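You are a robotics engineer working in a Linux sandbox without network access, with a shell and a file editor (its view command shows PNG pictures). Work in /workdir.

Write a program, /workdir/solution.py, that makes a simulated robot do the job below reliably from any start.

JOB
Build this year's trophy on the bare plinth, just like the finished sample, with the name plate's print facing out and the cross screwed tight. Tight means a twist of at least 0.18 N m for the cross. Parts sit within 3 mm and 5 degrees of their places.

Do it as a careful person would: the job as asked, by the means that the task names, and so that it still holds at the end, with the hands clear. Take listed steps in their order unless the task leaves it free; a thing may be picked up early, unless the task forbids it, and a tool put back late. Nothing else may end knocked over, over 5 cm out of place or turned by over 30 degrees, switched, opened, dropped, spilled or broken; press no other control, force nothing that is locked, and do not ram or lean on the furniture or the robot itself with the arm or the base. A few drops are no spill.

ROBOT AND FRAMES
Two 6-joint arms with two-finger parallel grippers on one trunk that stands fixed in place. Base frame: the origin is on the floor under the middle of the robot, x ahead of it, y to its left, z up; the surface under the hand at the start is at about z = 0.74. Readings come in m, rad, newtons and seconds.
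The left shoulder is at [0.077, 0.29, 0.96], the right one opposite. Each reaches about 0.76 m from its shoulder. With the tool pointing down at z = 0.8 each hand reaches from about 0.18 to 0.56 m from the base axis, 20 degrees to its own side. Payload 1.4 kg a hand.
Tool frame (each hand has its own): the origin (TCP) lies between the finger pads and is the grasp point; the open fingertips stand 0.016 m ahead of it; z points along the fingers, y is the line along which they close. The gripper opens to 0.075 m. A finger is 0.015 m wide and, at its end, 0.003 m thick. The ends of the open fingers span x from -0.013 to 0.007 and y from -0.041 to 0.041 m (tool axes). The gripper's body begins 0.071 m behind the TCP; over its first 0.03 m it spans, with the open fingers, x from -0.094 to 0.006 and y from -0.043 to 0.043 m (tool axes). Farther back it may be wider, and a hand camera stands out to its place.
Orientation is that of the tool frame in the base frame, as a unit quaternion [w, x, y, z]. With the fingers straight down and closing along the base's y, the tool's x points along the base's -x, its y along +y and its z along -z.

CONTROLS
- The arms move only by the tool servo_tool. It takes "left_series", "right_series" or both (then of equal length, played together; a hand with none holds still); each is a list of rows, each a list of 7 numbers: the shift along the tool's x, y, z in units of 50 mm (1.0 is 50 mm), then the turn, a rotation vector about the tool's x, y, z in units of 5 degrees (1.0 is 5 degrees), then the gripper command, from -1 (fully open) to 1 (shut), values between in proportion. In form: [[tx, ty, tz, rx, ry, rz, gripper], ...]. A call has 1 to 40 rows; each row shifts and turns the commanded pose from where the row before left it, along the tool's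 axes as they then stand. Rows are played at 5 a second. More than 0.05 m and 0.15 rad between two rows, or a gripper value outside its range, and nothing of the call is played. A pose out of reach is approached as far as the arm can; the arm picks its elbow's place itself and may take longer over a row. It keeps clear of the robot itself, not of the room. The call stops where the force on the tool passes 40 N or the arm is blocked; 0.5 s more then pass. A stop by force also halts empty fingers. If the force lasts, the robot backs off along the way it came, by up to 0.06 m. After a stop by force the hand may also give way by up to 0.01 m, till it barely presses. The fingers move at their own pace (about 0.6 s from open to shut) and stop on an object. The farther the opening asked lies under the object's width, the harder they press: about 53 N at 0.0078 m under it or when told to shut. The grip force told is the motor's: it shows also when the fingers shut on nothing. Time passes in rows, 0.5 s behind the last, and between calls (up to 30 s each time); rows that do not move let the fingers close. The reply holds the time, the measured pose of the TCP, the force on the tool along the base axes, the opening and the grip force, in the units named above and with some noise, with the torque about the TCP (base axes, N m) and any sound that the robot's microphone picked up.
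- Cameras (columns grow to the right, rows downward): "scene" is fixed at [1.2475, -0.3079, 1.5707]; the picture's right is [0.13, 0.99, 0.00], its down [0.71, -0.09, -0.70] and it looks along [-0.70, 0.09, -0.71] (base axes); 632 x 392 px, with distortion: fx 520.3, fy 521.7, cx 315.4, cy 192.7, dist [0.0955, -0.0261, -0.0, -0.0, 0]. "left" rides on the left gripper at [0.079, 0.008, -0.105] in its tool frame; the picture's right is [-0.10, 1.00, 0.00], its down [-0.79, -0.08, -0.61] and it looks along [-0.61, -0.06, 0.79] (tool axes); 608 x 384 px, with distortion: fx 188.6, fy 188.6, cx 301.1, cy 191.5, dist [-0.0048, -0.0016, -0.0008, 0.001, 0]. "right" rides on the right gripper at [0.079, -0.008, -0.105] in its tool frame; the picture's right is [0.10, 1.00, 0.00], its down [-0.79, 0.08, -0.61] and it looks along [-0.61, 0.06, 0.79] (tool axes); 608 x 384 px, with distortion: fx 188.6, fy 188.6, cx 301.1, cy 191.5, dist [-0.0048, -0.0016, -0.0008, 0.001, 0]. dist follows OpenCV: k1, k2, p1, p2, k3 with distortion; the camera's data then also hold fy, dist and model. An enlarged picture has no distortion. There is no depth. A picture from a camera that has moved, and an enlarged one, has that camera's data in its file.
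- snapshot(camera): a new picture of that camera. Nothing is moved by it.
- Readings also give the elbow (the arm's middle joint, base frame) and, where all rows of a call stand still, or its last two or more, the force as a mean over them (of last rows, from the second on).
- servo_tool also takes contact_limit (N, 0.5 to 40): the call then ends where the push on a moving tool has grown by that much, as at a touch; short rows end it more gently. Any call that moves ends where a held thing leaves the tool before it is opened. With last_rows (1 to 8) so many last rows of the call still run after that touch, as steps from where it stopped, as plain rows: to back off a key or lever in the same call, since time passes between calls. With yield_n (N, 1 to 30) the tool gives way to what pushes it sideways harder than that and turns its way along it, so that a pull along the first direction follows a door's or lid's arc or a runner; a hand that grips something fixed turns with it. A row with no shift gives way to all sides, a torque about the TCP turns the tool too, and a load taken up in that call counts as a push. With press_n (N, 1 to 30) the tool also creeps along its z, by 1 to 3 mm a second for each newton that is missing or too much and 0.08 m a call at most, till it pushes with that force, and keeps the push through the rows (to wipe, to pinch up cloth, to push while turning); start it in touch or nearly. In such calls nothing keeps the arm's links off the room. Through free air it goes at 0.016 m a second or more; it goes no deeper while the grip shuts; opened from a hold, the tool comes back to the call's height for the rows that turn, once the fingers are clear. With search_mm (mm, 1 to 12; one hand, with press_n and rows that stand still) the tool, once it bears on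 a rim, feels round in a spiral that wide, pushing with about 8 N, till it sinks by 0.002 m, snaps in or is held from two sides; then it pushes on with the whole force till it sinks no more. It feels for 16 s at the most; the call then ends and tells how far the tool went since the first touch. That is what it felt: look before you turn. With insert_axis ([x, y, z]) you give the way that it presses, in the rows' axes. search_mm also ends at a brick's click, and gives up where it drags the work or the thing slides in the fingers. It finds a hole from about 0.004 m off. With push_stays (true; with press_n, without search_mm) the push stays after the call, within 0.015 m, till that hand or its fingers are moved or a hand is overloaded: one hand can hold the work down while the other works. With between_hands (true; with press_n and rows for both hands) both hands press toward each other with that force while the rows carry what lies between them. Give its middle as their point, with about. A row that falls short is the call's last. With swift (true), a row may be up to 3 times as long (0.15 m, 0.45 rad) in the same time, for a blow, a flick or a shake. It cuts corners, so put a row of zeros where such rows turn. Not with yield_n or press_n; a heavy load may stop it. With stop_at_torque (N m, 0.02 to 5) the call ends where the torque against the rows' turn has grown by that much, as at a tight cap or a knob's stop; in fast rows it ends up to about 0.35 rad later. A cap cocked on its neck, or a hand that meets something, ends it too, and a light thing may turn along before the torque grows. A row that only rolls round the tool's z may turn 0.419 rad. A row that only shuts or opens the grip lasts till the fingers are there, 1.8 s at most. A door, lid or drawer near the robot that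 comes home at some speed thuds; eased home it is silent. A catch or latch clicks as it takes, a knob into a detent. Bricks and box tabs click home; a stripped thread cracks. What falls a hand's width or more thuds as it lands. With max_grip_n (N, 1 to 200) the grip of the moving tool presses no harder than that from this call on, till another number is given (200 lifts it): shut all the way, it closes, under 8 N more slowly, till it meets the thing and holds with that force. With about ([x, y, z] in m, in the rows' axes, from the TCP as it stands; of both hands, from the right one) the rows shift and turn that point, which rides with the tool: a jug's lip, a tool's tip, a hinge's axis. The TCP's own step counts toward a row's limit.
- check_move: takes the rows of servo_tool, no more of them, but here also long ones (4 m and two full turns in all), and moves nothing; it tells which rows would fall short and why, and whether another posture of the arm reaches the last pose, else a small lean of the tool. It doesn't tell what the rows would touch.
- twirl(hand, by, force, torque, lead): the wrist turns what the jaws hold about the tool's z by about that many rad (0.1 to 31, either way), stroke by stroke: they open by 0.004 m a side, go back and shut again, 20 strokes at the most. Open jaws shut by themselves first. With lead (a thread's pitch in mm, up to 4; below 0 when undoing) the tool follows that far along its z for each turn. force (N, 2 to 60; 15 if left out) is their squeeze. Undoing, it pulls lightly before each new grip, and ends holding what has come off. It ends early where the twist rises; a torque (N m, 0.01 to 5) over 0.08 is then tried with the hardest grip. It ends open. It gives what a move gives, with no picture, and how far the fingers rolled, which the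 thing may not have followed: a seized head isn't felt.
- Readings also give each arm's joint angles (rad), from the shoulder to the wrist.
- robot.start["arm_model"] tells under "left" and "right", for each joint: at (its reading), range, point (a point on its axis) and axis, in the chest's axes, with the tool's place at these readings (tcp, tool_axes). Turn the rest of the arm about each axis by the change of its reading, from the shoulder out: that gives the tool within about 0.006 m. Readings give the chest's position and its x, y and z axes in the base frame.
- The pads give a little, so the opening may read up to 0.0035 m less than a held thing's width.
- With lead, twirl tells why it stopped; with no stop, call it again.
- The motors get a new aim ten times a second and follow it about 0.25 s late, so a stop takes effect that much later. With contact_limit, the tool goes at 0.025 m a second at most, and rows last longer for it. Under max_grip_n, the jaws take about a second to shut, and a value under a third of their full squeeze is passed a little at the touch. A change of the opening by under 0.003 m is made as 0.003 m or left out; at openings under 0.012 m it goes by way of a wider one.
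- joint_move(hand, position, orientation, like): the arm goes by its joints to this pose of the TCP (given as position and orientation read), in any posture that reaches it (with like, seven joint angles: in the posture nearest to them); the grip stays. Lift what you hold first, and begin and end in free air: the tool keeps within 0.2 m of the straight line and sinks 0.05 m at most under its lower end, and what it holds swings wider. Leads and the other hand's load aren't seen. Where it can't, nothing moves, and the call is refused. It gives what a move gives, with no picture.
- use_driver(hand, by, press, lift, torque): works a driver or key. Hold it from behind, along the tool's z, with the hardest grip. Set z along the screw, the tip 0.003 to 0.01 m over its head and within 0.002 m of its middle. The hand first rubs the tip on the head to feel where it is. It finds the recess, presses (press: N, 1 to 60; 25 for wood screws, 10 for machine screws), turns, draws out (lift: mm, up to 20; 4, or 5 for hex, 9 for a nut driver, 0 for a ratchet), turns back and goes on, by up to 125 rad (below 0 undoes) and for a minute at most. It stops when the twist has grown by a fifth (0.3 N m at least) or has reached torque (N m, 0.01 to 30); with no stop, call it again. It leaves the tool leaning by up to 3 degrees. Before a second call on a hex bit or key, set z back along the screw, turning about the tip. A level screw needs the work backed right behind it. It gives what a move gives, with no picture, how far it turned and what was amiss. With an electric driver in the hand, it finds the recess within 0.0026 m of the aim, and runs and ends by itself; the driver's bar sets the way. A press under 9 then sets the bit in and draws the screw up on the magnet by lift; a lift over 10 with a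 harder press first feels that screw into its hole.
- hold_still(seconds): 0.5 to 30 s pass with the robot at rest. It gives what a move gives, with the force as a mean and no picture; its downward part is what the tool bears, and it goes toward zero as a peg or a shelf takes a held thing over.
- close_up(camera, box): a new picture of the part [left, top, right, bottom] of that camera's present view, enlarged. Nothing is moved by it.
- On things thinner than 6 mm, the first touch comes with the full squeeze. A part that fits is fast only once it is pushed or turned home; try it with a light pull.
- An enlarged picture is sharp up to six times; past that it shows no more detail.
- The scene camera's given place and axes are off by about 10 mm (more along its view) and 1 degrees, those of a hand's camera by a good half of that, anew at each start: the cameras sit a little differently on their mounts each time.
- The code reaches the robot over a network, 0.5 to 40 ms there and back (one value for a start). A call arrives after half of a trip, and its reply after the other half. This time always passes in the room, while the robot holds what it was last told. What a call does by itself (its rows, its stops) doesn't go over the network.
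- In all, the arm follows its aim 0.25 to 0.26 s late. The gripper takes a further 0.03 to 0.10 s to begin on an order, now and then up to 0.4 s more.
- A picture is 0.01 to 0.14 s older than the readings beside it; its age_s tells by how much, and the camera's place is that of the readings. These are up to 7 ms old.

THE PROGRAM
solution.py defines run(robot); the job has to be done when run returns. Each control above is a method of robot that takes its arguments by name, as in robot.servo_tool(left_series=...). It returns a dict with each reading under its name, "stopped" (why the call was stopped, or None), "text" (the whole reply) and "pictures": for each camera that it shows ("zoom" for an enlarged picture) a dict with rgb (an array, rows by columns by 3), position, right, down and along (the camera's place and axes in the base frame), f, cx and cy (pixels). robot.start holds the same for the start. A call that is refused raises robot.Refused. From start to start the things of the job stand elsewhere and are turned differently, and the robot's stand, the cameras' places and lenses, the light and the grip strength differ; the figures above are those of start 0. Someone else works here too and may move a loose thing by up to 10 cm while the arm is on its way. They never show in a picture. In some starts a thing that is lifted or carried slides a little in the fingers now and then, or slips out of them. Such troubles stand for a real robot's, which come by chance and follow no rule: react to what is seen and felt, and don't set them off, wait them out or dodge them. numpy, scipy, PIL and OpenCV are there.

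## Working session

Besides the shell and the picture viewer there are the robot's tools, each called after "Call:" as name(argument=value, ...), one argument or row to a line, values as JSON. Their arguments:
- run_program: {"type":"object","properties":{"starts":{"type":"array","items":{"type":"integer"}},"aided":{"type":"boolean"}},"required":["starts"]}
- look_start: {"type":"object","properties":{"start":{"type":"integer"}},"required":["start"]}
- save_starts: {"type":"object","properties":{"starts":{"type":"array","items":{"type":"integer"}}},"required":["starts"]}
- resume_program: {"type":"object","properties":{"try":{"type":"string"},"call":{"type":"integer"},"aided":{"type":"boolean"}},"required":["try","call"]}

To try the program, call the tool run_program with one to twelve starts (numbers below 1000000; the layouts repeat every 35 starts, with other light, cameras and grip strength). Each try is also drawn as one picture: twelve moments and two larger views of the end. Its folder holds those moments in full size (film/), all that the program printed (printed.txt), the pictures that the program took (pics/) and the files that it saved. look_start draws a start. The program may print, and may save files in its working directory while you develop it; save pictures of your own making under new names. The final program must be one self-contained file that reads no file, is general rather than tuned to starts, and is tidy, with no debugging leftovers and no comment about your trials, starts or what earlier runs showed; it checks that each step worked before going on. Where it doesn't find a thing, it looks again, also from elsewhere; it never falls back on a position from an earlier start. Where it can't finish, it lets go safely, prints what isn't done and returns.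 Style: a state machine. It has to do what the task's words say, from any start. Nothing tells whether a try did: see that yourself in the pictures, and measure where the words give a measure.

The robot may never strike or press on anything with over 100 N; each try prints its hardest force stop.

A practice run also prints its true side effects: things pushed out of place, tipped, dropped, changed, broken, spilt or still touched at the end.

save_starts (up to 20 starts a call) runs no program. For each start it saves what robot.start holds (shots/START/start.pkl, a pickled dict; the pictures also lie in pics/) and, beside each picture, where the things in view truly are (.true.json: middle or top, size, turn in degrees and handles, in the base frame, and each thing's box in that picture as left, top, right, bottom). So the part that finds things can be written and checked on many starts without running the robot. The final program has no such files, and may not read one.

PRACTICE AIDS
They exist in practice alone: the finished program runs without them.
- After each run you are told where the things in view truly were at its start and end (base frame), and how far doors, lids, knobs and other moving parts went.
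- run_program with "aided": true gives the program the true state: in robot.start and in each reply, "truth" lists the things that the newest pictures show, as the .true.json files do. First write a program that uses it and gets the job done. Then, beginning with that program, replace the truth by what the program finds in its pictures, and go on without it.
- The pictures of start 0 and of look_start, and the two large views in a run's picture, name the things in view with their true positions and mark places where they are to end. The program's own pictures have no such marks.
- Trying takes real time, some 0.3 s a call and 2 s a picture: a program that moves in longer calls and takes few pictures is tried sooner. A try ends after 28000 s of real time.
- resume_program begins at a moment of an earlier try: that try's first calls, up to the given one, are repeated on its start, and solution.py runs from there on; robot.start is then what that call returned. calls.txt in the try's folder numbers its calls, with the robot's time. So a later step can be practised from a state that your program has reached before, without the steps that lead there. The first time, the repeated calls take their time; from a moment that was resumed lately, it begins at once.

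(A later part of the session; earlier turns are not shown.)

```bash
cd /workdir && cat dev/d_body.py dev/e_arm.py
```

```text
# ---------------------------------------------------------------- the arms' geometry

MOVING = [0, 1, 3, 4, 5, 6]                    # the third of the seven listed joints is rigid
STRAIGHT = np.array([0, 0, np.pi / 2, 0, np.pi / 2, 0])      # upper arm upright, forearm and tool ahead
WIDEST = 75 * MM
FINGER_OUTLINE = np.array([(7, 16), (-6, 16), (-48, -35), (-96, -54), (-96, -71), (7, -71)]) * MM    # tool x, z
FINGER_CORNER = np.array([7, 0, 16]) * MM      # the lowest point of a leaning finger


def spin(axis, angles):
    """Rotation matrices about one axis, for an array of angles."""
    skew = np.cross(np.eye(3), axis)
    return np.eye(3) + np.sin(angles)[..., None, None] * skew + (1 - np.cos(angles))[..., None, None] * (skew @ skew)


class Linkage:
    """Forward and inverse kinematics of one arm."""

    def __init__(self, model, chest):
        self.zero = np.array(model["at"])[MOVING]
        self.limits = np.array(model["range"])[MOVING]
        self.points = np.array(model["point"])[MOVING] + chest
        self.axes = np.array([unit(axis) for axis in np.array(model["axis"])[MOVING]])
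        self.tool = pose(Rotation.from_matrix(np.array(model["tool_axes"]).T).as_matrix(), model["tcp"] + chest)
        self.tool, self.points, self.axes = self.chain(STRAIGHT)
        self.zero = STRAIGHT
        self.base = self.points[0]
        self.wrist = np.array([self.points[4, 0], self.points[5, 1], self.points[5, 2]])
        self.wrist_in_tool = apply(inverse(self.tool), self.wrist)

    def chain(self, joints):
        """Tool pose, joint points and joint axes for one posture or an array of them."""
        joints = np.asarray(joints, float)
        rotation = np.broadcast_to(np.eye(3), joints.shape[:-1] + (3, 3))
        shift = np.zeros(joints.shape[:-1] + (3,))
        points, axes = [], []
        for index, (point, axis) in enumerate(zip(self.points, self.axes)):
            points.append(rotation @ point + shift)
            axes.append(rotation @ axis)
            rotation = rotation @ spin(axis, joints[..., index] - self.zero[index])
            shift = points[-1] - rotation @ point
        tool = np.zeros(joints.shape[:-1] + (4, 4))
        tool[..., :3, :] = rotation @ self.tool[:3]
        tool[..., :3, 3] += shift
        tool[..., 3, 3] = 1
        return tool, np.stack(points, -2), np.stack(axes, -2)

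    def forward(self, joints):
        return self.chain(joints)[0]

    def jacobian(self, joints, point=None):
        """Shift of a point of the hand (the TCP by default) and turn of the hand, per turn of each joint."""
        tool, points, axes = self.chain(joints)
        return np.vstack([np.cross(axes, (tool[:3, 3] if point is None else point) - points).T, axes.T])

    def backward(self, tools):
        """The elbow-up posture for one tool pose or an array of them; NaN where the arm is too short."""
        rotation = tools[..., :3, :3]
        wrist = rotation @ self.wrist_in_tool + tools[..., :3, 3] - self.base
        swing = np.arctan2(wrist[..., 1], wrist[..., 0])
        local = spin(UP, -swing) @ rotation
        yaw = np.arcsin(np.clip(local[..., 1, 2], -1, 1))
        pitch = np.arctan2(-local[..., 2, 2], local[..., 0, 2])
        roll = np.arctan2(-local[..., 1, 0], local[..., 1, 1])
        shoulder, upper, fore = (v[0] + 1j * v[2] for v in np.diff(self.points[:4], axis=0))
        target = (np.hypot(wrist[..., 0], wrist[..., 1]) + 1j * wrist[..., 2] - shoulder
                  - (self.wrist[0] - self.points[3, 0]) * np.exp(-1j * pitch))
        cosine = (np.abs(target) ** 2 + abs(upper) ** 2 - abs(fore) ** 2) / (2 * np.abs(target) * abs(upper))
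        rise = np.angle(target) + np.arccos(np.where(np.abs(cosine) < 0.995, cosine, np.nan))
        first = np.angle(upper) - rise
        second = np.angle(fore) - np.angle(target - abs(upper) * np.exp(1j * rise))
        turns = np.stack([swing, first, second - first, pitch - second, yaw, -roll], -1)
        return STRAIGHT + turns * np.sign(self.axes[np.arange(6), [2, 1, 1, 1, 2, 0]])

    def shoulder_load(self, joints):
        """Roughly the torque of the arm's own weight about its shoulder."""
        tool, points, _ = self.chain(joints)
        lever = 10.3 * points[..., 2, :] + 13.7 * points[..., 3, :] + 5.4 * tool[..., :3, 3] - 29.4 * points[..., 1, :]
        return np.hypot(lever[..., 0], lever[..., 1])

    def slack(self, joints):
        """How far a posture keeps from the joints' ends; negative if it is out of reach."""
        margins = np.minimum(joints - self.limits[:, 0], self.limits[:, 1] - joints) - [0, 0, 0, 0, 0.3, 0]
        return np.nan_to_num(margins.min(-1), nan=-1.0)


def hand_spheres(opening):
    """Spheres (tool x, y, z and radius) that fill the fingers, the gripper's body and its camera."""
    spheres = []
    for side in (-1, 1):
        for x, z in ((5, 14), (-4, 14), (4, 3), (-12, 3), (3, -12), (-22, -10), (0, -28), (-20, -28), (-36, -26),
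                     (-3, -48), (-26, -48), (-52, -48), (-2, -64), (-30, -64), (-60, -64), (-86, -64)):
            radius = np.interp(z, (-64, 14), (11, 2))
            spheres.append((x, side * (opening / MM / 2 + np.interp(z, (-64, 14), (20, 2))), z, radius))
    spheres += [(x, y, -79, 16) for x in (-8, -32, -58, -82) for y in (-30, 0, 30)]
    spheres += [(-44, 0, z, 32) for z in (-115, -145, -175)] + [(-82, 0, -103, 16)]
    spheres += [(x, 0, -124, 9) for x in (0, 15, 30, 45, 60)] + [(88, y, -124, 17) for y in (-7, 7)]
    return np.array(spheres) * MM


def arm_spheres(linkage, joints, opening, load=None):
    """Centres (one set for each posture) and radii of spheres that fill the hand, its load and the arm."""
    tool, points, axes = linkage.chain(np.atleast_2d(joints))
    local = hand_spheres(opening) if load is None else np.vstack([hand_spheres(opening), load])
    centres = [local[:, :3] @ tool[:, :3, :3].swapaxes(1, 2) + tool[:, None, :3, 3]]
    outward = axes[:, 4] * np.sign(linkage.axes[4, 2])
    centres.append(np.stack([points[:, 4] + 0.022 * outward, points[:, 3] + 0.02 * outward], 1))
    for start, end, shares in ((3, 2, (0.2, 0.4, 0.6, 0.8, 1.0)), (2, 1, (0.3, 0.55))):
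        centres.append(np.stack([points[:, start] + s * (points[:, end] - points[:, start]) for s in shares], 1))
    return np.concatenate(centres, 1), np.r_[local[:, 3], 0.052, 0.056, np.full(7, 0.05)]


def prism(x, y, top, length=0.0, width=0.0, yaw=0.0, radius=0.0):
    """An upright obstacle: a box, a cylinder or a box with round corners."""
    return np.array([x, y, top, length / 2, width / 2, yaw, radius])


def distances(prisms, centres):
    """Distance of each centre to the nearest prism."""
    x, y, top, half_length, half_width, yaw, radius = np.asarray(prisms).T
    dx, dy = centres[..., 0, None] - x, centres[..., 1, None] - y
    along = np.abs(dx * np.cos(yaw) + dy * np.sin(yaw)) - half_length
    across = np.abs(dy * np.cos(yaw) - dx * np.sin(yaw)) - half_width
    side = np.hypot(np.maximum(along, 0), np.maximum(across, 0)) + np.minimum(np.maximum(along, across), 0) - radius
    above = centres[..., 2, None] - top
    return (np.hypot(np.maximum(side, 0), np.maximum(above, 0)) + np.minimum(np.maximum(side, above), 0)).min(-1)


# ---------------------------------------------------------------- one arm

OWN_BODY = [prism(0.045, 0, 0.85, 0.255, 0.86), prism(-0.01, 0, 2.0, radius=0.04),
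            prism(0.06, 0.3, 1.0, radius=0.05), prism(0.06, -0.3, 1.0, radius=0.05)]
OTHER_HAND = np.array([(-10, 0, -15, 60), (-44, 0, -80, 90), (-44, 0, -170, 60), (70, 0, -124, 45)]) * MM
DEAD_BAND = np.array([5, 5, 14, 15, 11, 11]) * 0.001        # how far each motor trails its aim, by friction
LOADED_BAND = np.array([0, 1.9, 0, 0, 0, 0]) * 0.001        # more of that for each N m on the shoulder
SAG = np.array([0, 0, -6, 1, 0, 0]) * 0.001                 # how far the aim has to lead against gravity
PLAY = np.array([3.3, 1.5, 0.6, 0.4, 2.3, 1.2]) * 0.001     # how far each link trails its motor
SCATTER = np.array([1, 2, 2, 2, 1.5, 1.5]) * 0.001          # how unsure the size of a small step is
JOINT_SETS = [np.array([bool(code >> bit & 1) for bit in range(6)]) for code in range(1, 64)]


class Trouble(Exception):
    """A step did not work; the state machine decides how to go on."""


def camera_pose(picture):
    axes = np.c_[picture["right"], picture["down"], picture["along"]]
    return pose(Rotation.from_matrix(axes).as_matrix(), picture["position"])


def unhidden(eyes, points, centres, radii):
    """For each eye: do its sight lines to all the points pass clear of the spheres?"""
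    lines, towards = (points - eyes)[..., None, :], centres - np.asarray(eyes)[..., None, :]
    shares = np.clip(np.sum(lines * towards, -1) / np.sum(lines * lines, -1), 0, 1)
    return np.all(np.linalg.norm(towards - shares[..., None] * lines, axis=-1) > radii + 0.004, axis=(-2, -1))


class Arm:
    """Moves one arm through postures and takes pictures with its camera.

    Postures are true joint angles; motors and aim are angles as the robot reads and commands them.
    """

    def __init__(self, robot, side):
        start = robot.start
        self.robot, self.side = robot, side
        self.linkage = Linkage(start["arm_model"][side], np.array(start["chest position"]))
        self.offsets = np.zeros(6)      # true angles less read angles
        self.links = np.array(start[side + "_joint angles"])[MOVING]
        self.read(start)
        self.aim = self.motors.copy()
        self.grip = -1.0
        self.load = self.other = None
        picture = start["pictures"][side]
        self.lens = picture["f"], np.array([picture["cx"], picture["cy"]]), np.array(picture["rgb"].shape[1::-1])
        self.mount = inverse(self.linkage.forward(self.motors)) @ camera_pose(picture)
        self.table_colour = None

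    def read(self, reply):
        """Takes in a reply. The finely read TCP sharpens the coarsely read joint angles."""
        motors = np.array(reply[self.side + "_joint angles"])[MOVING]
        slopes = self.linkage.jacobian(motors)[:3]
        miss = reply[self.side + "_position"] - self.linkage.forward(motors)[:3, 3]
        self.motors = motors + slopes.T @ np.linalg.solve(slopes @ slopes.T + 0.01 * np.eye(3), miss)
        self.links = np.clip(self.links, self.motors - PLAY, self.motors + PLAY)
        self.opening = reply[self.side + "_gripper_width"]
        self.force = np.array(reply[self.side + "_contact_force"])
        self.reply = reply

    @property
    def joints(self):
        return self.links + self.offsets

    @property
    def tool(self):
        return self.linkage.forward(self.joints)

    @property
    def camera(self):
        return self.tool @ self.mount

    def posture(self, tools):
        return self.linkage.backward(tools)

    def play(self, aims, **options):
        """Plays one row for each aim, more for a long step. Returns why the robot stopped short, or None."""
        chain = [self.aim]
        for aim in aims:
            step = inverse(self.linkage.forward(chain[-1])) @ self.linkage.forward(aim)
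            count = 1 + int(max(np.linalg.norm(step[:3, 3]) / 0.047, np.linalg.norm(turn_vector(step[:3, :3])) / 0.143))
            chain += list(np.linspace(chain[-1], aim, count + 1)[1:])
        for first in range(0, len(chain) - 1, 40):
            tools = self.linkage.forward(chain[first:first + 41])
            steps = [inverse(a) @ b for a, b in zip(tools, tools[1:])]
            rows = [[*(step[:3, 3] / 0.05), *(turn_vector(step[:3, :3]) / (5 * DEG)), self.grip] for step in steps]
            reply = self.robot.servo_tool(**{self.side + "_series": np.array(rows).tolist()}, **options)
            self.read(reply)
            self.aim = chain[first + len(rows)]
            if reply["stopped"] or "commanded pose is now" in reply["text"]:
                self.aim = self.motors.copy()
                return reply["stopped"] or "short"
        return None

    def paced(self, corners, stride):
        """Postures along a chain of postures, at most a stride apart, starting and ending gently."""
        fine = np.vstack([np.linspace(a, b, 12, endpoint=False) for a, b in zip(corners, corners[1:])] + [corners[-1]])
        tools = self.linkage.forward(fine)
        shifts = np.linalg.norm(np.diff(tools[:, :3, 3], axis=0), axis=1)
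        turns = np.linalg.norm(np.diff(tools[:, :3, :3], axis=0), axis=(1, 2)) / np.sqrt(2)
        cost = np.r_[0, np.cumsum(np.max([shifts / stride, turns / min(0.12, 5 * stride),
                                          np.abs(np.diff(fine, axis=0)).max(1) / 0.16], 0) + 1e-9)]
        count = int(np.ceil(cost[-1]))
        weights = np.ones(count) if count < 4 else np.r_[0.3, 0.7, np.ones(count - 1), 0.6, 0.3, 0.1]
        marks = np.cumsum(weights) / weights.sum() * cost[-1]
        return np.stack([np.interp(marks, cost, fine[:, k]) for k in range(6)], 1)

    def move(self, postures, stride=0.028, extra=0.0, **options):
        """Goes through the postures, each motor's aim leading by its friction, and ends with the aims at ease."""
        path = self.paced(np.vstack([self.joints, postures]), stride)
        bands = DEAD_BAND + PLAY + extra + LOADED_BAND * self.linkage.shoulder_load(path)[:, None]
        reached, aim, ways, aims = self.joints, self.aim, np.zeros(6), []
        for posture, band in zip(path, bands):
            moves = np.abs(posture - reached) > 0.001
            ways = np.where(moves, np.sign(posture - reached), ways)
            reached = np.where(moves, posture, reached)
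            aim = np.where(moves, posture + ways * band + SAG - self.offsets, aim)
            aims.append(aim)
        self.links = np.where(ways, reached - self.offsets - ways, self.links)
        stopped = self.play(aims, **options)
        return stopped or self.play([self.links + SAG])

    def glide(self, tools, stride=0.012, **options):
        """Goes straight from each tool pose to the next."""
        postures = []
        for start, end in zip([self.tool] + tools, tools):
            swing = turn_vector(start[:3, :3].T @ end[:3, :3])
            postures += [self.posture(pose(start[:3, :3] @ turn(share * swing), start[:3, 3] + share * (end - start)[:3, 3]))
                         for share in np.linspace(0.2, 1, 5)]
        if np.any(self.linkage.slack(np.array(postures)) < 0):
            raise Trouble("the %s arm cannot reach that far" % self.side)
        return self.move(postures, stride, **options)

    def settle(self, goal, tolerance, point=(0, 0, 0), tries=12):
        """Nudges single joints until a point of the hand and the hand's turn are within tolerance of the goal."""
        tolerance = np.r_[tolerance, np.full(3, 0.02)]
        extra = np.zeros(6)
        for count in range(tries):
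            tool, before = self.tool, self.joints
            miss = np.r_[apply(goal, point) - apply(tool, point), turn_vector(goal[:3, :3] @ tool[:3, :3].T)] / tolerance
            if np.linalg.norm(miss[:3]) < 1 and np.linalg.norm(miss[3:]) < 1.5:
                return count
            slopes = self.linkage.jacobian(before, apply(tool, point)) / tolerance[:, None]
            options = []
            for used in JOINT_SETS:
                step = np.zeros(6)
                step[used] = np.linalg.lstsq(slopes[:, used], miss, rcond=None)[0]
                scatter = np.sum(np.square(slopes * SCATTER * used))
                options.append((np.sum(np.square(miss - slopes @ step)) + scatter, step))
            step = min(options, key=lambda option: option[0])[1]
            if self.move(before + np.sign(step) * np.maximum(np.abs(step), 0.0015), 0.01, extra):
                break
            short = np.sign(step) * (step - (self.joints - before))
            extra += np.clip(0.6 * short, -0.003, 0.003)
        return -1

    def set_opening(self, opening, **options):
        self.grip = float(np.clip(1 - 2 * opening / WIDEST, -1, 1))
        self.play([self.aim] * 3, **options)

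    def clearance(self, postures, obstacles, opening=None, alone=False):
        """Least distance of arm, hand and load to the obstacles and (unless alone) the other arm, for each posture."""
        centres, radii = arm_spheres(self.linkage, postures, self.opening if opening is None else opening, self.load)
        others = OWN_BODY[:2] + [min(OWN_BODY[2:], key=lambda body: body[1] * self.linkage.base[1])]
        gaps = distances(list(obstacles) + others, centres) - radii
        gaps[:, :-7] = np.minimum(gaps[:, :-7], distances(OWN_BODY[2:], centres[:, :-7]) - radii[:-7])
        if alone:
            return gaps.min(1)
        return np.minimum(gaps.min(1), self.apart(postures, self.other, [self.other.joints], opening))

    def apart(self, postures, other, other_postures, opening=None):
        """For each posture: the least distance to the other arm in any of its postures."""
        centres, radii = arm_spheres(self.linkage, postures, self.opening if opening is None else opening, self.load)
        gaps = np.full(len(centres), np.inf)
        for tool, points, _ in map(other.linkage.chain, other_postures):
            for ball in np.c_[np.vstack([apply(tool, OTHER_HAND[:, :3]), points[2:5], points[2:4].mean(0)]),
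                              np.r_[OTHER_HAND[:, 3], np.full(4, 0.07)]]:
                gaps = np.minimum(gaps, (np.linalg.norm(centres - ball[:3], axis=2) - radii).min(1) - ball[3])
        return gaps

    def finger_covers(self):
        """The fingers in their own camera's frame."""
        return [apply(inverse(self.mount), piece) for piece in fingers(self.opening)]

    def sees(self, postures, points, obstacles=(), opening=None, alone=False):
        """For each posture: are all the points in the picture, hidden by no hand, arm or obstacle?"""
        cameras = self.linkage.forward(np.atleast_2d(postures)) @ self.mount
        local = (points - cameras[:, None, :3, 3]) @ cameras[:, :3, :3]
        focal, centre, size = self.lens
        pixels = local[..., :2] / np.maximum(local[..., 2:], 0.01) * focal + centre
        seen = np.all((pixels > 10) & (pixels < size - 10), axis=(1, 2))
        spheres = hand_spheres(self.opening if opening is None else opening)[:-7]
        seen[seen] = unhidden(np.zeros(3), local[seen], apply(inverse(self.mount), spheres[:, :3]), spheres[:, 3])
        if not alone:
            centres, radii = arm_spheres(self.other.linkage, self.other.joints, self.other.opening)
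            seen[seen] = unhidden(cameras[seen, None, :3, 3], points, centres[0, radii > 0.01], radii[radii > 0.01])
        if len(obstacles) and seen.any():
            shares = np.linspace(0.03, 0.9, 30)[:, None, None, None] ** 1.5
            seen[seen] = distances(obstacles, points + shares * (cameras[seen, None, :3, 3] - points)).min((0, 2)) > 0
        return seen

    def route(self, goal, obstacles, margin=0.03):
        """Postures that lead to the goal well clear of the obstacles; the margin is less only near both ends."""
        start = self.joints
        ends = self.linkage.forward(np.array([start, goal]))[:, :3, 3]
        at_ends = self.clearance([start, goal], obstacles)

        def passable(a, b):
            line = np.linspace(a, b, 3 + int(np.abs(a - b).max() / 0.04))
            away = np.linalg.norm(self.linkage.forward(line)[:, None, :3, 3] - ends, axis=2)
            needed = np.minimum(margin, (at_ends - 0.003 + 0.15 * away).min(1))
            return np.all(self.clearance(line, obstacles) > needed)

        def raised(joints, by):
            return np.maximum(joints - [0, by, 0, 0, 0, 0], self.linkage.limits[:, 0] + 0.05)

        def lifted(joints, by):
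            above = self.linkage.backward(shifted(self.linkage.forward(joints), by * UP))
            return above if self.linkage.slack(above) > 0.03 else raised(joints, 2 * by)

        if passable(start, goal):
            return [goal]
        exits, entries = ([end] + [lifted(end, by) for by in (0.06, 0.13, 0.22)] + [raised(end, by) for by in (0.5, 0.8)]
                          for end in (start, goal))
        random = np.random.default_rng(0)
        for attempt in range(12):
            exits = [q for q in exits if self.linkage.slack(q) > 0.02 and passable(start, q)] + [start]
            entries = [q for q in entries if self.linkage.slack(q) > 0.02 and passable(q, goal)] + [goal]
            pairs = sorted(((a, b) for a in exits for b in entries),
                           key=lambda pair: np.linalg.norm(np.diff([start, *pair, goal], axis=0), axis=1).sum())
            for a, b in pairs[:60]:
                if passable(a, b):
                    return [a, b, goal]
            exits, entries = ([raised(end, 0.4) + random.normal(0, 0.3, 6) for _ in range(10)] for end in (start, goal))
        raise Trouble("no clear way for the %s arm" % self.side)

    def go(self, goal, obstacles):
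        stopped = self.move(self.route(goal, obstacles))
        if stopped:
            raise Trouble("the %s arm was stopped on its way (%s)" % (self.side, stopped))

    def look(self, points, border=1.25, most=6.0):
        """An enlarged view that takes in the given points."""
        box = zoom_box(self.lens, apply(inverse(self.camera), points), border, most)
        picture = self.robot.close_up(camera=self.side, box=box)["pictures"]["zoom"]
        view = View(picture, self.camera, self.table_colour)
        self.table_colour = view.table_colour
        note(shot=(self,picture))
        return view


def zoom_box(lens, points, border, most):
    focal, centre, size = lens
    pixels = np.atleast_2d(points)[:, :2] / np.maximum(np.atleast_2d(points)[:, 2:], 0.01) * focal + centre
    low, high = np.clip(pixels.min(0), 0, size), np.clip(pixels.max(0), 0, size)
    half = size / 2 * np.clip(border * np.max((high - low) / size), 1 / most, 0.98)
    middle = np.clip((low + high) / 2, half, size - half)
    return np.r_[middle - half, middle + half].tolist()
```

```bash
cd /workdir && cat dev/f_find.py dev/g_plan.py
```

```text
# ---------------------------------------------------------------- finding things in pictures

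def twist(frame):
    return np.r_[frame[:3, 3], turn_vector(frame[:3, :3])]


def nudged(frame, change):
    return frame @ pose(turn(change[3:]), change[:3])


def fit_fingers(view, opening, mount):
    """The tool's pose in its camera's frame."""
    pieces = fingers(opening)
    roots = [apply(inverse(mount), block((-90, 15), (-80, 80), (-22, -60)))]
    _, frame = sighted(view, [(pieces[:6], "dark")], inverse(mount), 0.15)
    swing = frame @ mount
    guess = pose(inverse(mount)[:3, :3], frame[:3, 3])
    return Fit([(view, pieces[:6], "dark", [apply(swing, root) for root in roots])], guess, [0.01] * 6)


def fit_plinth(view, frame, shift, tilt, covers=(), built=()):
    """The plinth's pose in the camera's frame, from a guess that may be off by a shift and a tilt."""
    spread = [shift] * 3 + [tilt] * 3
    reach = shift / np.linalg.norm(frame[:3, 3])
    things = [apply(goal_on_plinth(name), SHAPES[name].points) for name in built]
    _, frame = sighted(view, [(PLINTH_BLOCK, "dark"), (SLOT_RIM, "brass")], frame, 2 * (reach + tilt))
    if shift > 0.004:
        hidden = list(covers) + [apply(frame, piece) for piece in things]
        frame = Fit([(view, PLINTH_BLOCK, "dark", hidden), (view, SLOT_RIM, "brass", hidden)],
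                    frame, spread, (30, 15, 8)).frame
    covers = list(covers) + [apply(frame, piece) for piece in things]
    hidden = covers + [apply(frame, ROD[0])]
    features = [(view, PLINTH_FACE, None, hidden), (view, SLOT_RIM, "brass", hidden)]
    frame = Fit(features, frame, spread, (10, 5, -3)).frame
    return Fit(features + [(view, SLOT, None, hidden), (view, ROD + ROD_TIP, None, covers)], frame, spread, (-4, -3, -2))


def share(view, material, pieces, frame):
    """How much of a shape's silhouette shows a material."""
    mask = silhouette(view, pieces, frame)
    return float(view.maps[material][mask].mean()) if mask.any() else 0.0


def dark_blocks(view, table):
    """Places of the dark patches on the table that are about as large as a plinth, nearest first."""
    places = []
    for blob in blobs(grown(grown(view.maps["dark"] > 0.5, -1), 1), 150):
        place = view.on_plane(centroid(blob), table + 0.02)
        size = silhouette(view, PLINTH_BLOCK, inverse(view.camera) @ pose(None, place + 0.01 * UP)).sum()
        if 0.3 * size < blob.sum() < 2.8 * size and view.maps["table"][grown(blob, 4) & ~grown(blob, 2)].mean() > 0.5:
            places.append(place)
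    return sorted(places, key=np.linalg.norm)


def first_plinth_fit(view, place):
    """Fits a plinth that is turned any way; None unless it fits well and its rod is bare."""
    guesses = [inverse(view.camera) @ pose(turn([0, 0, yaw]), place + 0.01 * UP) @ pose(None, (0.008, 0, 0))
               for yaw in np.arange(0, 360, 15) * DEG]
    ranked = sorted((sighted(view, [(PLINTH_BLOCK, "dark"), (SLOT_RIM, "brass")], guess, 0.1) for guess in guesses),
                    key=lambda found: -found[0])
    fit = max((fit_plinth(view, frame, 0.015, 0.04) for _, frame in ranked[:3]), key=lambda fit: fit.support)
    bare = share(view, "white", lathe([(26, 0), (26, 12)]), fit.frame) < 0.5
    return fit if fit.support > 0.7 and bare else None


class Calibration:
    """Fits both arms' joint offsets and camera mounts, and the plinth's pose, to sightings of the plinth."""

    def __init__(self, arms, table):
        self.arms, self.table = arms, table
        self.hands, self.sightings = {}, []
        self.values = np.zeros(28)
        self.plinth = None

    @staticmethod
    def whitener(fit, shift, tilt):
        return np.linalg.inv(np.linalg.cholesky(fit.covariance + np.diag([shift ** 2] * 3 + [tilt ** 2] * 3)))

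    def add_fingers(self, arm, fit):
        self.hands[arm] = fit.frame, self.whitener(fit, 0.0001, 0.002)
        arm.mount = inverse(fit.frame)

    def add_plinth(self, arm, fit):
        if self.plinth is None:
            seen = arm.camera @ fit.frame
            self.values[24:] = *seen[:2, 3], self.table + PLINTH_HEIGHT, bearing(seen[:3, 0])
        self.sightings.append((arm, arm.links.copy(), inverse(fit.frame), self.whitener(fit, 0.0004, 0.003)))
        self.values = least_squares(self.misses, self.values, loss="soft_l1", x_scale=0.01).x
        for each, (offsets, change) in zip(self.arms, self.values[:24].reshape(2, 2, 6)):
            each.offsets, each.mount = offsets, inverse(nudged(self.hands[each][0], change))
        self.plinth = standing(*self.values[24:])

    def misses(self, values):
        rows, models = [], {}
        for arm, (offsets, change) in zip(self.arms, values[:24].reshape(2, 2, 6)):
            frame, whitener = self.hands[arm]
            models[arm] = offsets, frame, nudged(frame, change)
            rows += [offsets / [0.02, 0.02, 0.02, 0.04, 0.04, 0.04], whitener @ change]
        plinth = standing(*values[24:])
        for arm, links, unseen, whitener in self.sightings:
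            offsets, _, hand = models[arm]
            rows.append(whitener @ twist(unseen @ hand @ inverse(arm.linkage.forward(links + offsets)) @ plinth))
        return np.concatenate(rows + [[(values[26] - self.table - PLINTH_HEIGHT) / 0.005]])

    def agreeing(self, arm):
        """How many of an arm's sightings the fitted model explains."""
        sizes = np.linalg.norm(self.misses(self.values)[24:-1].reshape(-1, 6), axis=1)
        return sum(size < 6 and sighting[0] is arm for size, sighting in zip(sizes, self.sightings))


def fit_thing(view, shape, guess, shift, tilt, covers=()):
    """A thing's pose in the camera's frame, from a guess that may be off by a shift and a tilt."""
    spread = [shift] * 3 + [tilt] * 3
    middle = apply(guess, shape.middle)
    _, swung = sighted(view, [(shape.pieces, shape.material)], guess, 1.5 * shift / np.linalg.norm(middle))
    found = shifted(guess, apply(swung, shape.middle) - middle)
    outer = [(view, shape.pieces, shape.material, covers)]
    features = outer + [(view, [detail], None, covers) for detail in shape.details
                        if -unit(middle) @ guess[:3, 2] > 0.15]
    starts = [guess, found, Fit(outer, found, spread, (16, 8)).frame]
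    return max((Fit(features, start, spread, (-7, -5, -3, -2)) for start in starts), key=lambda fit: fit.support)


def fit_rod(view, frame, lowest, reach, covers=()):
    """Moves a guess of the plinth's pose sideways until the bare part of its rod meets two straight edges."""
    step, axis, tip = 0.1 * MM, frame[:3, 2], apply(frame, ROD_LENGTH * UP)
    side = unit(np.cross(axis, tip))
    depths = np.arange(3 * MM, ROD_LENGTH - lowest, 0.25 * MM)
    middles = view.project(tip - depths[:, None] * axis)
    visible = view.contains(middles, 3)
    for cover in covers:
        visible &= ~within(hull_of(view, cover), middles)
    depths = depths[visible]
    if len(depths) < 8:
        raise Trouble("the rod is hidden")
    width, count = round(2 * ROD_RADIUS / step), int((reach + ROD_RADIUS) / step) + 8
    best = (-1.0, None)
    for slant in np.arange(-0.03, 0.0301, max(0.002, 0.2 * MM / np.ptp(depths))):
        offsets = np.arange(-count, count + 1) * step + slant * (depths[:, None] - depths.mean())
        at = view.project(tip - depths[:, None, None] * axis + offsets[..., None] * side).astype(np.float32)
        strip = cv2.blur(cv2.remap(view.rgb, at[..., 0], at[..., 1], cv2.INTER_LINEAR, None, cv2.BORDER_REPLICATE), (1, 21))
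        steep = np.linalg.norm(strip[:, 2:] - strip[:, :-2], axis=2)
        edges = cv2.dilate(ramp(steep - cv2.blur(steep, (15, 1)), 0.5, 5), np.ones((1, 3)))
        scores = np.sqrt(edges[:, width:] * edges[:, :-width]).mean(0)
        if scores.max() > best[0]:
            best = scores.max(), slant, (np.argmax(scores) + 1 + width / 2 - count) * step
    score, slant, offset = best
    pivot, lean = tip - depths.mean() * axis, turn(slant * np.cross(side, axis))
    guess = pose(lean, pivot - lean @ pivot + offset * side) @ frame
    bare = np.vstack([circle(ROD_RADIUS, ROD_LENGTH - depth) for depth in depths[[0, -1]]])
    fit = Fit([(view, [bare], None, covers)], guess, [0.003] * 3 + [0.01] * 3, (-3, -2))
    fit.score = score
    return fit


def fit_tip(view, frame, reach, covers=()):
    """Moves a guess of the plinth's pose until the top of its full stack, and then the rod's tip, meet their edges."""
    neck, crown = ([apply(goal_on_plinth(name), piece) for piece in STACK[name].pieces] for name in ("neck", "crown"))
    middle = apply(frame, neck[0].mean(0))
    _, swung = sighted(view, [(neck, "brass")], frame, 1.5 * reach / np.linalg.norm(middle))
    frame = shifted(frame, apply(swung, neck[0].mean(0)) - middle)
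    stack = Fit([(view, neck + crown, None, covers)], frame, [0.003] * 3 + [0.004] * 3, (-9, -7, -5, -4))
    covers = list(covers) + [apply(stack.frame, piece * [0.85, 0.85, 1] - 0.0015 * UP) for piece in crown[-2:]]
    tip = Fit([(view, ROD_TIP, None, covers)], stack.frame, [0.0008] * 3 + [0.0005] * 3, (-5, -4, -3, -2))
    note('tip',stack.support,tip.support,twist(inverse(stack.frame)@tip.frame)/MM)
    return tip if tip.support > 0.6 else stack

# ---------------------------------------------------------------- the table, and ways to take things

TABLE = 0.74
TALLEST = 0.25              # nothing on the table stands higher than this
PLINTH_POINTS = block((-73, -8, 57), (-60, 0, 60), (0,))
STACK_HEIGHTS = dict(zip(STACK, np.cumsum([0.0] + [part.height for part in STACK.values()])))
PAD_POINT = np.array([3.5, 0, 12.5]) * MM       # where the pads meet a thing, in the tool's frame
APPROACH = 0.045            # the hand comes straight down from this far above a grasp
SLOT_DEPTH = 9 * MM
CROSS_SEAT = 164 * MM       # height of the screwed-on cross above the plinth


def footprint(points):
    """The least upright box around some points."""
    (x, y), (length, width), degrees = cv2.minAreaRect(np.float32(points[:, :2]) * 1000)
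    return prism(x * MM, y * MM, points[:, 2].max(), length * MM, width * MM, degrees * DEG)


def goal_on_plinth(name):
    if name == "name plate":
        return pose(None, (SLOT_X, 0, -SLOT_DEPTH))
    return pose(None, (0, 0, CROSS_SEAT if name == "cross" else STACK_HEIGHTS[name]))


class Bench:
    """What is known of the table and the things on it."""

    def __init__(self):
        self.table = TABLE
        self.ends = -0.62, 0.52         # beyond these values of y there may be anything
        self.plinth = self.sample = None
        self.loose = {}                 # poses of the things that lie on the table
        self.built = []                 # names of the things that are in place on the plinth
        self.clutter = []

    def room(self):
        return [prism(0.5, 0, self.table, 1.4, 3.0), prism(0.5, self.ends[0] - 0.5, 2.0, 2.0, 1.0),
                prism(0.5, self.ends[1] + 0.5, 2.0, 2.0, 1.0)]

    def unknown(self):
        """The obstacles while it is not known what stands where."""
        return self.room() + [prism(0.8, 0, self.table + TALLEST, 0.9, 3.0), prism(0.5, 0, self.table + 0.06, 1.0, 3.0)]

    def frames(self):
        return dict(self.loose, **{name: self.plinth @ goal_on_plinth(name) for name in self.built})

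    def covers(self, camera, name, place):
        """The other things that stand between a camera and a place, in the camera's frame."""
        solids = [apply(frame, SHAPES[other].points) for other, frame in self.frames().items()
                  if other != name and (other in self.loose or name not in STACK)]
        if name not in self.built:
            solids.append(apply(self.plinth, PLINTH_BLOCK[0]))
        solids = [apply(inverse(camera), points) for points in solids]
        return [points for points in solids if points[:, 2].min() > 0.005
                and np.linalg.norm(points.mean(0)) < np.linalg.norm(place - camera[:3, 3])]

    def things(self, without=()):
        found = list(self.clutter)
        for name, frame in self.frames().items():
            if name not in without:
                points = apply(frame, SHAPES[name].points)
                upright = name != "name plate" and name != "holder" and abs(frame[2, 2]) > 0.95
                found.append(prism(*frame[:2, 3], points[:, 2].max(), radius=SHAPES[name].radius) if upright
                             else footprint(points))
        found.append(footprint(apply(self.plinth, PLINTH_POINTS)))
        if "rod" not in without:
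            found.append(prism(*apply(self.plinth, ROD_LENGTH * UP), radius=ROD_RADIUS))
        if self.sample is not None:
            found += [footprint(apply(self.sample, PLINTH_POINTS + 0.026 * UP)),
                      prism(*apply(self.sample, 0.205 * UP), radius=0.026)]
        return found

    def obstacles(self, without=()):
        return self.room() + self.things(without)


def pinching(point, floor, heading, lean):
    """The tool's pose with its pads over a point and its lowest corner at a height."""
    axes = leaning(heading, lean)
    position = point - axes @ PAD_POINT
    position[2] = floor - (axes @ FINGER_CORNER)[2]
    return pose(axes, position)


def heading_of(tool):
    return wrap(bearing(tool[:3, 1]) - np.pi / 2)


def lean_of(tool):
    return float(np.arctan2(-tool[2, 0], -tool[2, 2]))


def grasp_choices(name, frame, outward):
    """Tool poses that take a resting thing, the opening that they need, and what each choice costs."""
    place, leans = frame[:3, 3], np.arange(-12, 58, 3) * DEG
    if name == "name plate":
        choices = [(pinching(place, place[2] + 15 * MM, bearing(frame[:3, 0]), lean), abs(lean - 27 * DEG) * 4)
                   for lean in leans[leans > 0]]
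        return choices, WIDEST
    if name == "cross":
        middle = apply(frame, 26 * MM * UP)
        return [(pinching(middle, middle[2] - 4.5 * MM, bearing(frame[:3, 2]) + way, lean), abs(lean + 6 * DEG) * 4)
                for lean in leans for way in (0, np.pi)], 0.048
    part = STACK[name]
    choices = [(pinching(place, place[2] + part.pinch, outward + aside, lean), abs(lean - 44 * DEG) * 6 + abs(aside))
               for lean in leans[leans > 0] for aside in np.arange(-75, 76, 15) * DEG]
    return choices, min(WIDEST, part.width + 0.016)


def carrying(frame, hold, heading):
    """The tool's pose that holds a thing at a pose, turned about the thing's upright to give a heading."""
    swing = heading - heading_of(frame @ inverse(hold))
    return pose(turn(swing * UP) @ frame[:3, :3], frame[:3, 3]) @ inverse(hold)


def outward_of(arm, frame):
    return bearing(frame[:3, 3] - arm.linkage.base)


def workable(arm, tools, lifts, slack=0.07):
    """For each tool pose: does the arm reach it at all these heights above it?"""
    lifted = np.stack([shifted(np.array(tools), lift * UP) for lift in lifts], 1)
    return arm.linkage.slack(arm.posture(lifted)).min(1) > slack


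def deliverable(arm, bench, name, holds):
    """For each way of holding a thing: can the arm bring it to its place on the plinth?"""
    goal = bench.plinth @ goal_on_plinth(name)
    if name == "name plate":
        return workable(arm, [goal @ inverse(hold) for hold in holds], (0, 0.05))
    tip = bench.plinth @ pose(None, ROD_LENGTH * UP)
    tools = [carrying(tip, hold, outward_of(arm, tip)) for hold in holds]
    steep = np.array([lean_of(tool) > (60 if name == "cross" else 33) * DEG for tool in tools])
    return steep & workable(arm, tools, (0.04, 0, -0.01) if name == "cross" else (0.04, 0, -0.05))


class Grasp:
    def __init__(self, arm, tool, frame, opening, cost, direct):
        self.arm, self.hold, self.opening, self.cost, self.direct = arm, inverse(tool) @ frame, opening, cost, direct


def plan_grasps(arms, bench, name, frame):
    """The ways to take a thing, the best first. Those that lead straight to its place come before all others."""
    grasps, things = [], bench.things([name]) + bench.room()[1:]
    for arm in arms:
        choices, opening = grasp_choices(name, frame, outward_of(arm, frame))
        tools, costs = (np.array(column) for column in zip(*choices))
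        keep = workable(arm, tools, (0, APPROACH))
        if not keep.any():
            continue
        tools, costs = tools[keep], costs[keep]
        postures = arm.posture(tools)
        gaps = arm.clearance(postures, things, opening, alone=True)
        above_table = arm.clearance(postures, bench.room()[:1], opening, alone=True)
        marks = apply(frame, SHAPES[name].middle + 0.5 * (SHAPES[name].corners - SHAPES[name].middle))
        hidden = sum(~arm.sees(arm.posture(shifted(tools, lift * UP)), marks, things, opening, alone=True) * weight
                     for lift, weight in ((APPROACH, 4), (0.004, 2)))
        direct = deliverable(arm, bench, name, [inverse(tool) @ frame for tool in tools])
        reach = np.linalg.norm(frame[:2, 3] - arm.linkage.base[:2])
        costs = costs + np.maximum(0.02 - gaps, 0) * 250 + hidden + 3 * reach + 20 * ~direct
        grasps += [Grasp(arm, tool, frame, opening, cost, straight)
                   for tool, cost, straight, gap, above in zip(tools, costs, direct, gaps, above_table)
                   if gap > 0.003 and above > 0.0005]
    return sorted(grasps, key=lambda grasp: grasp.cost)
```

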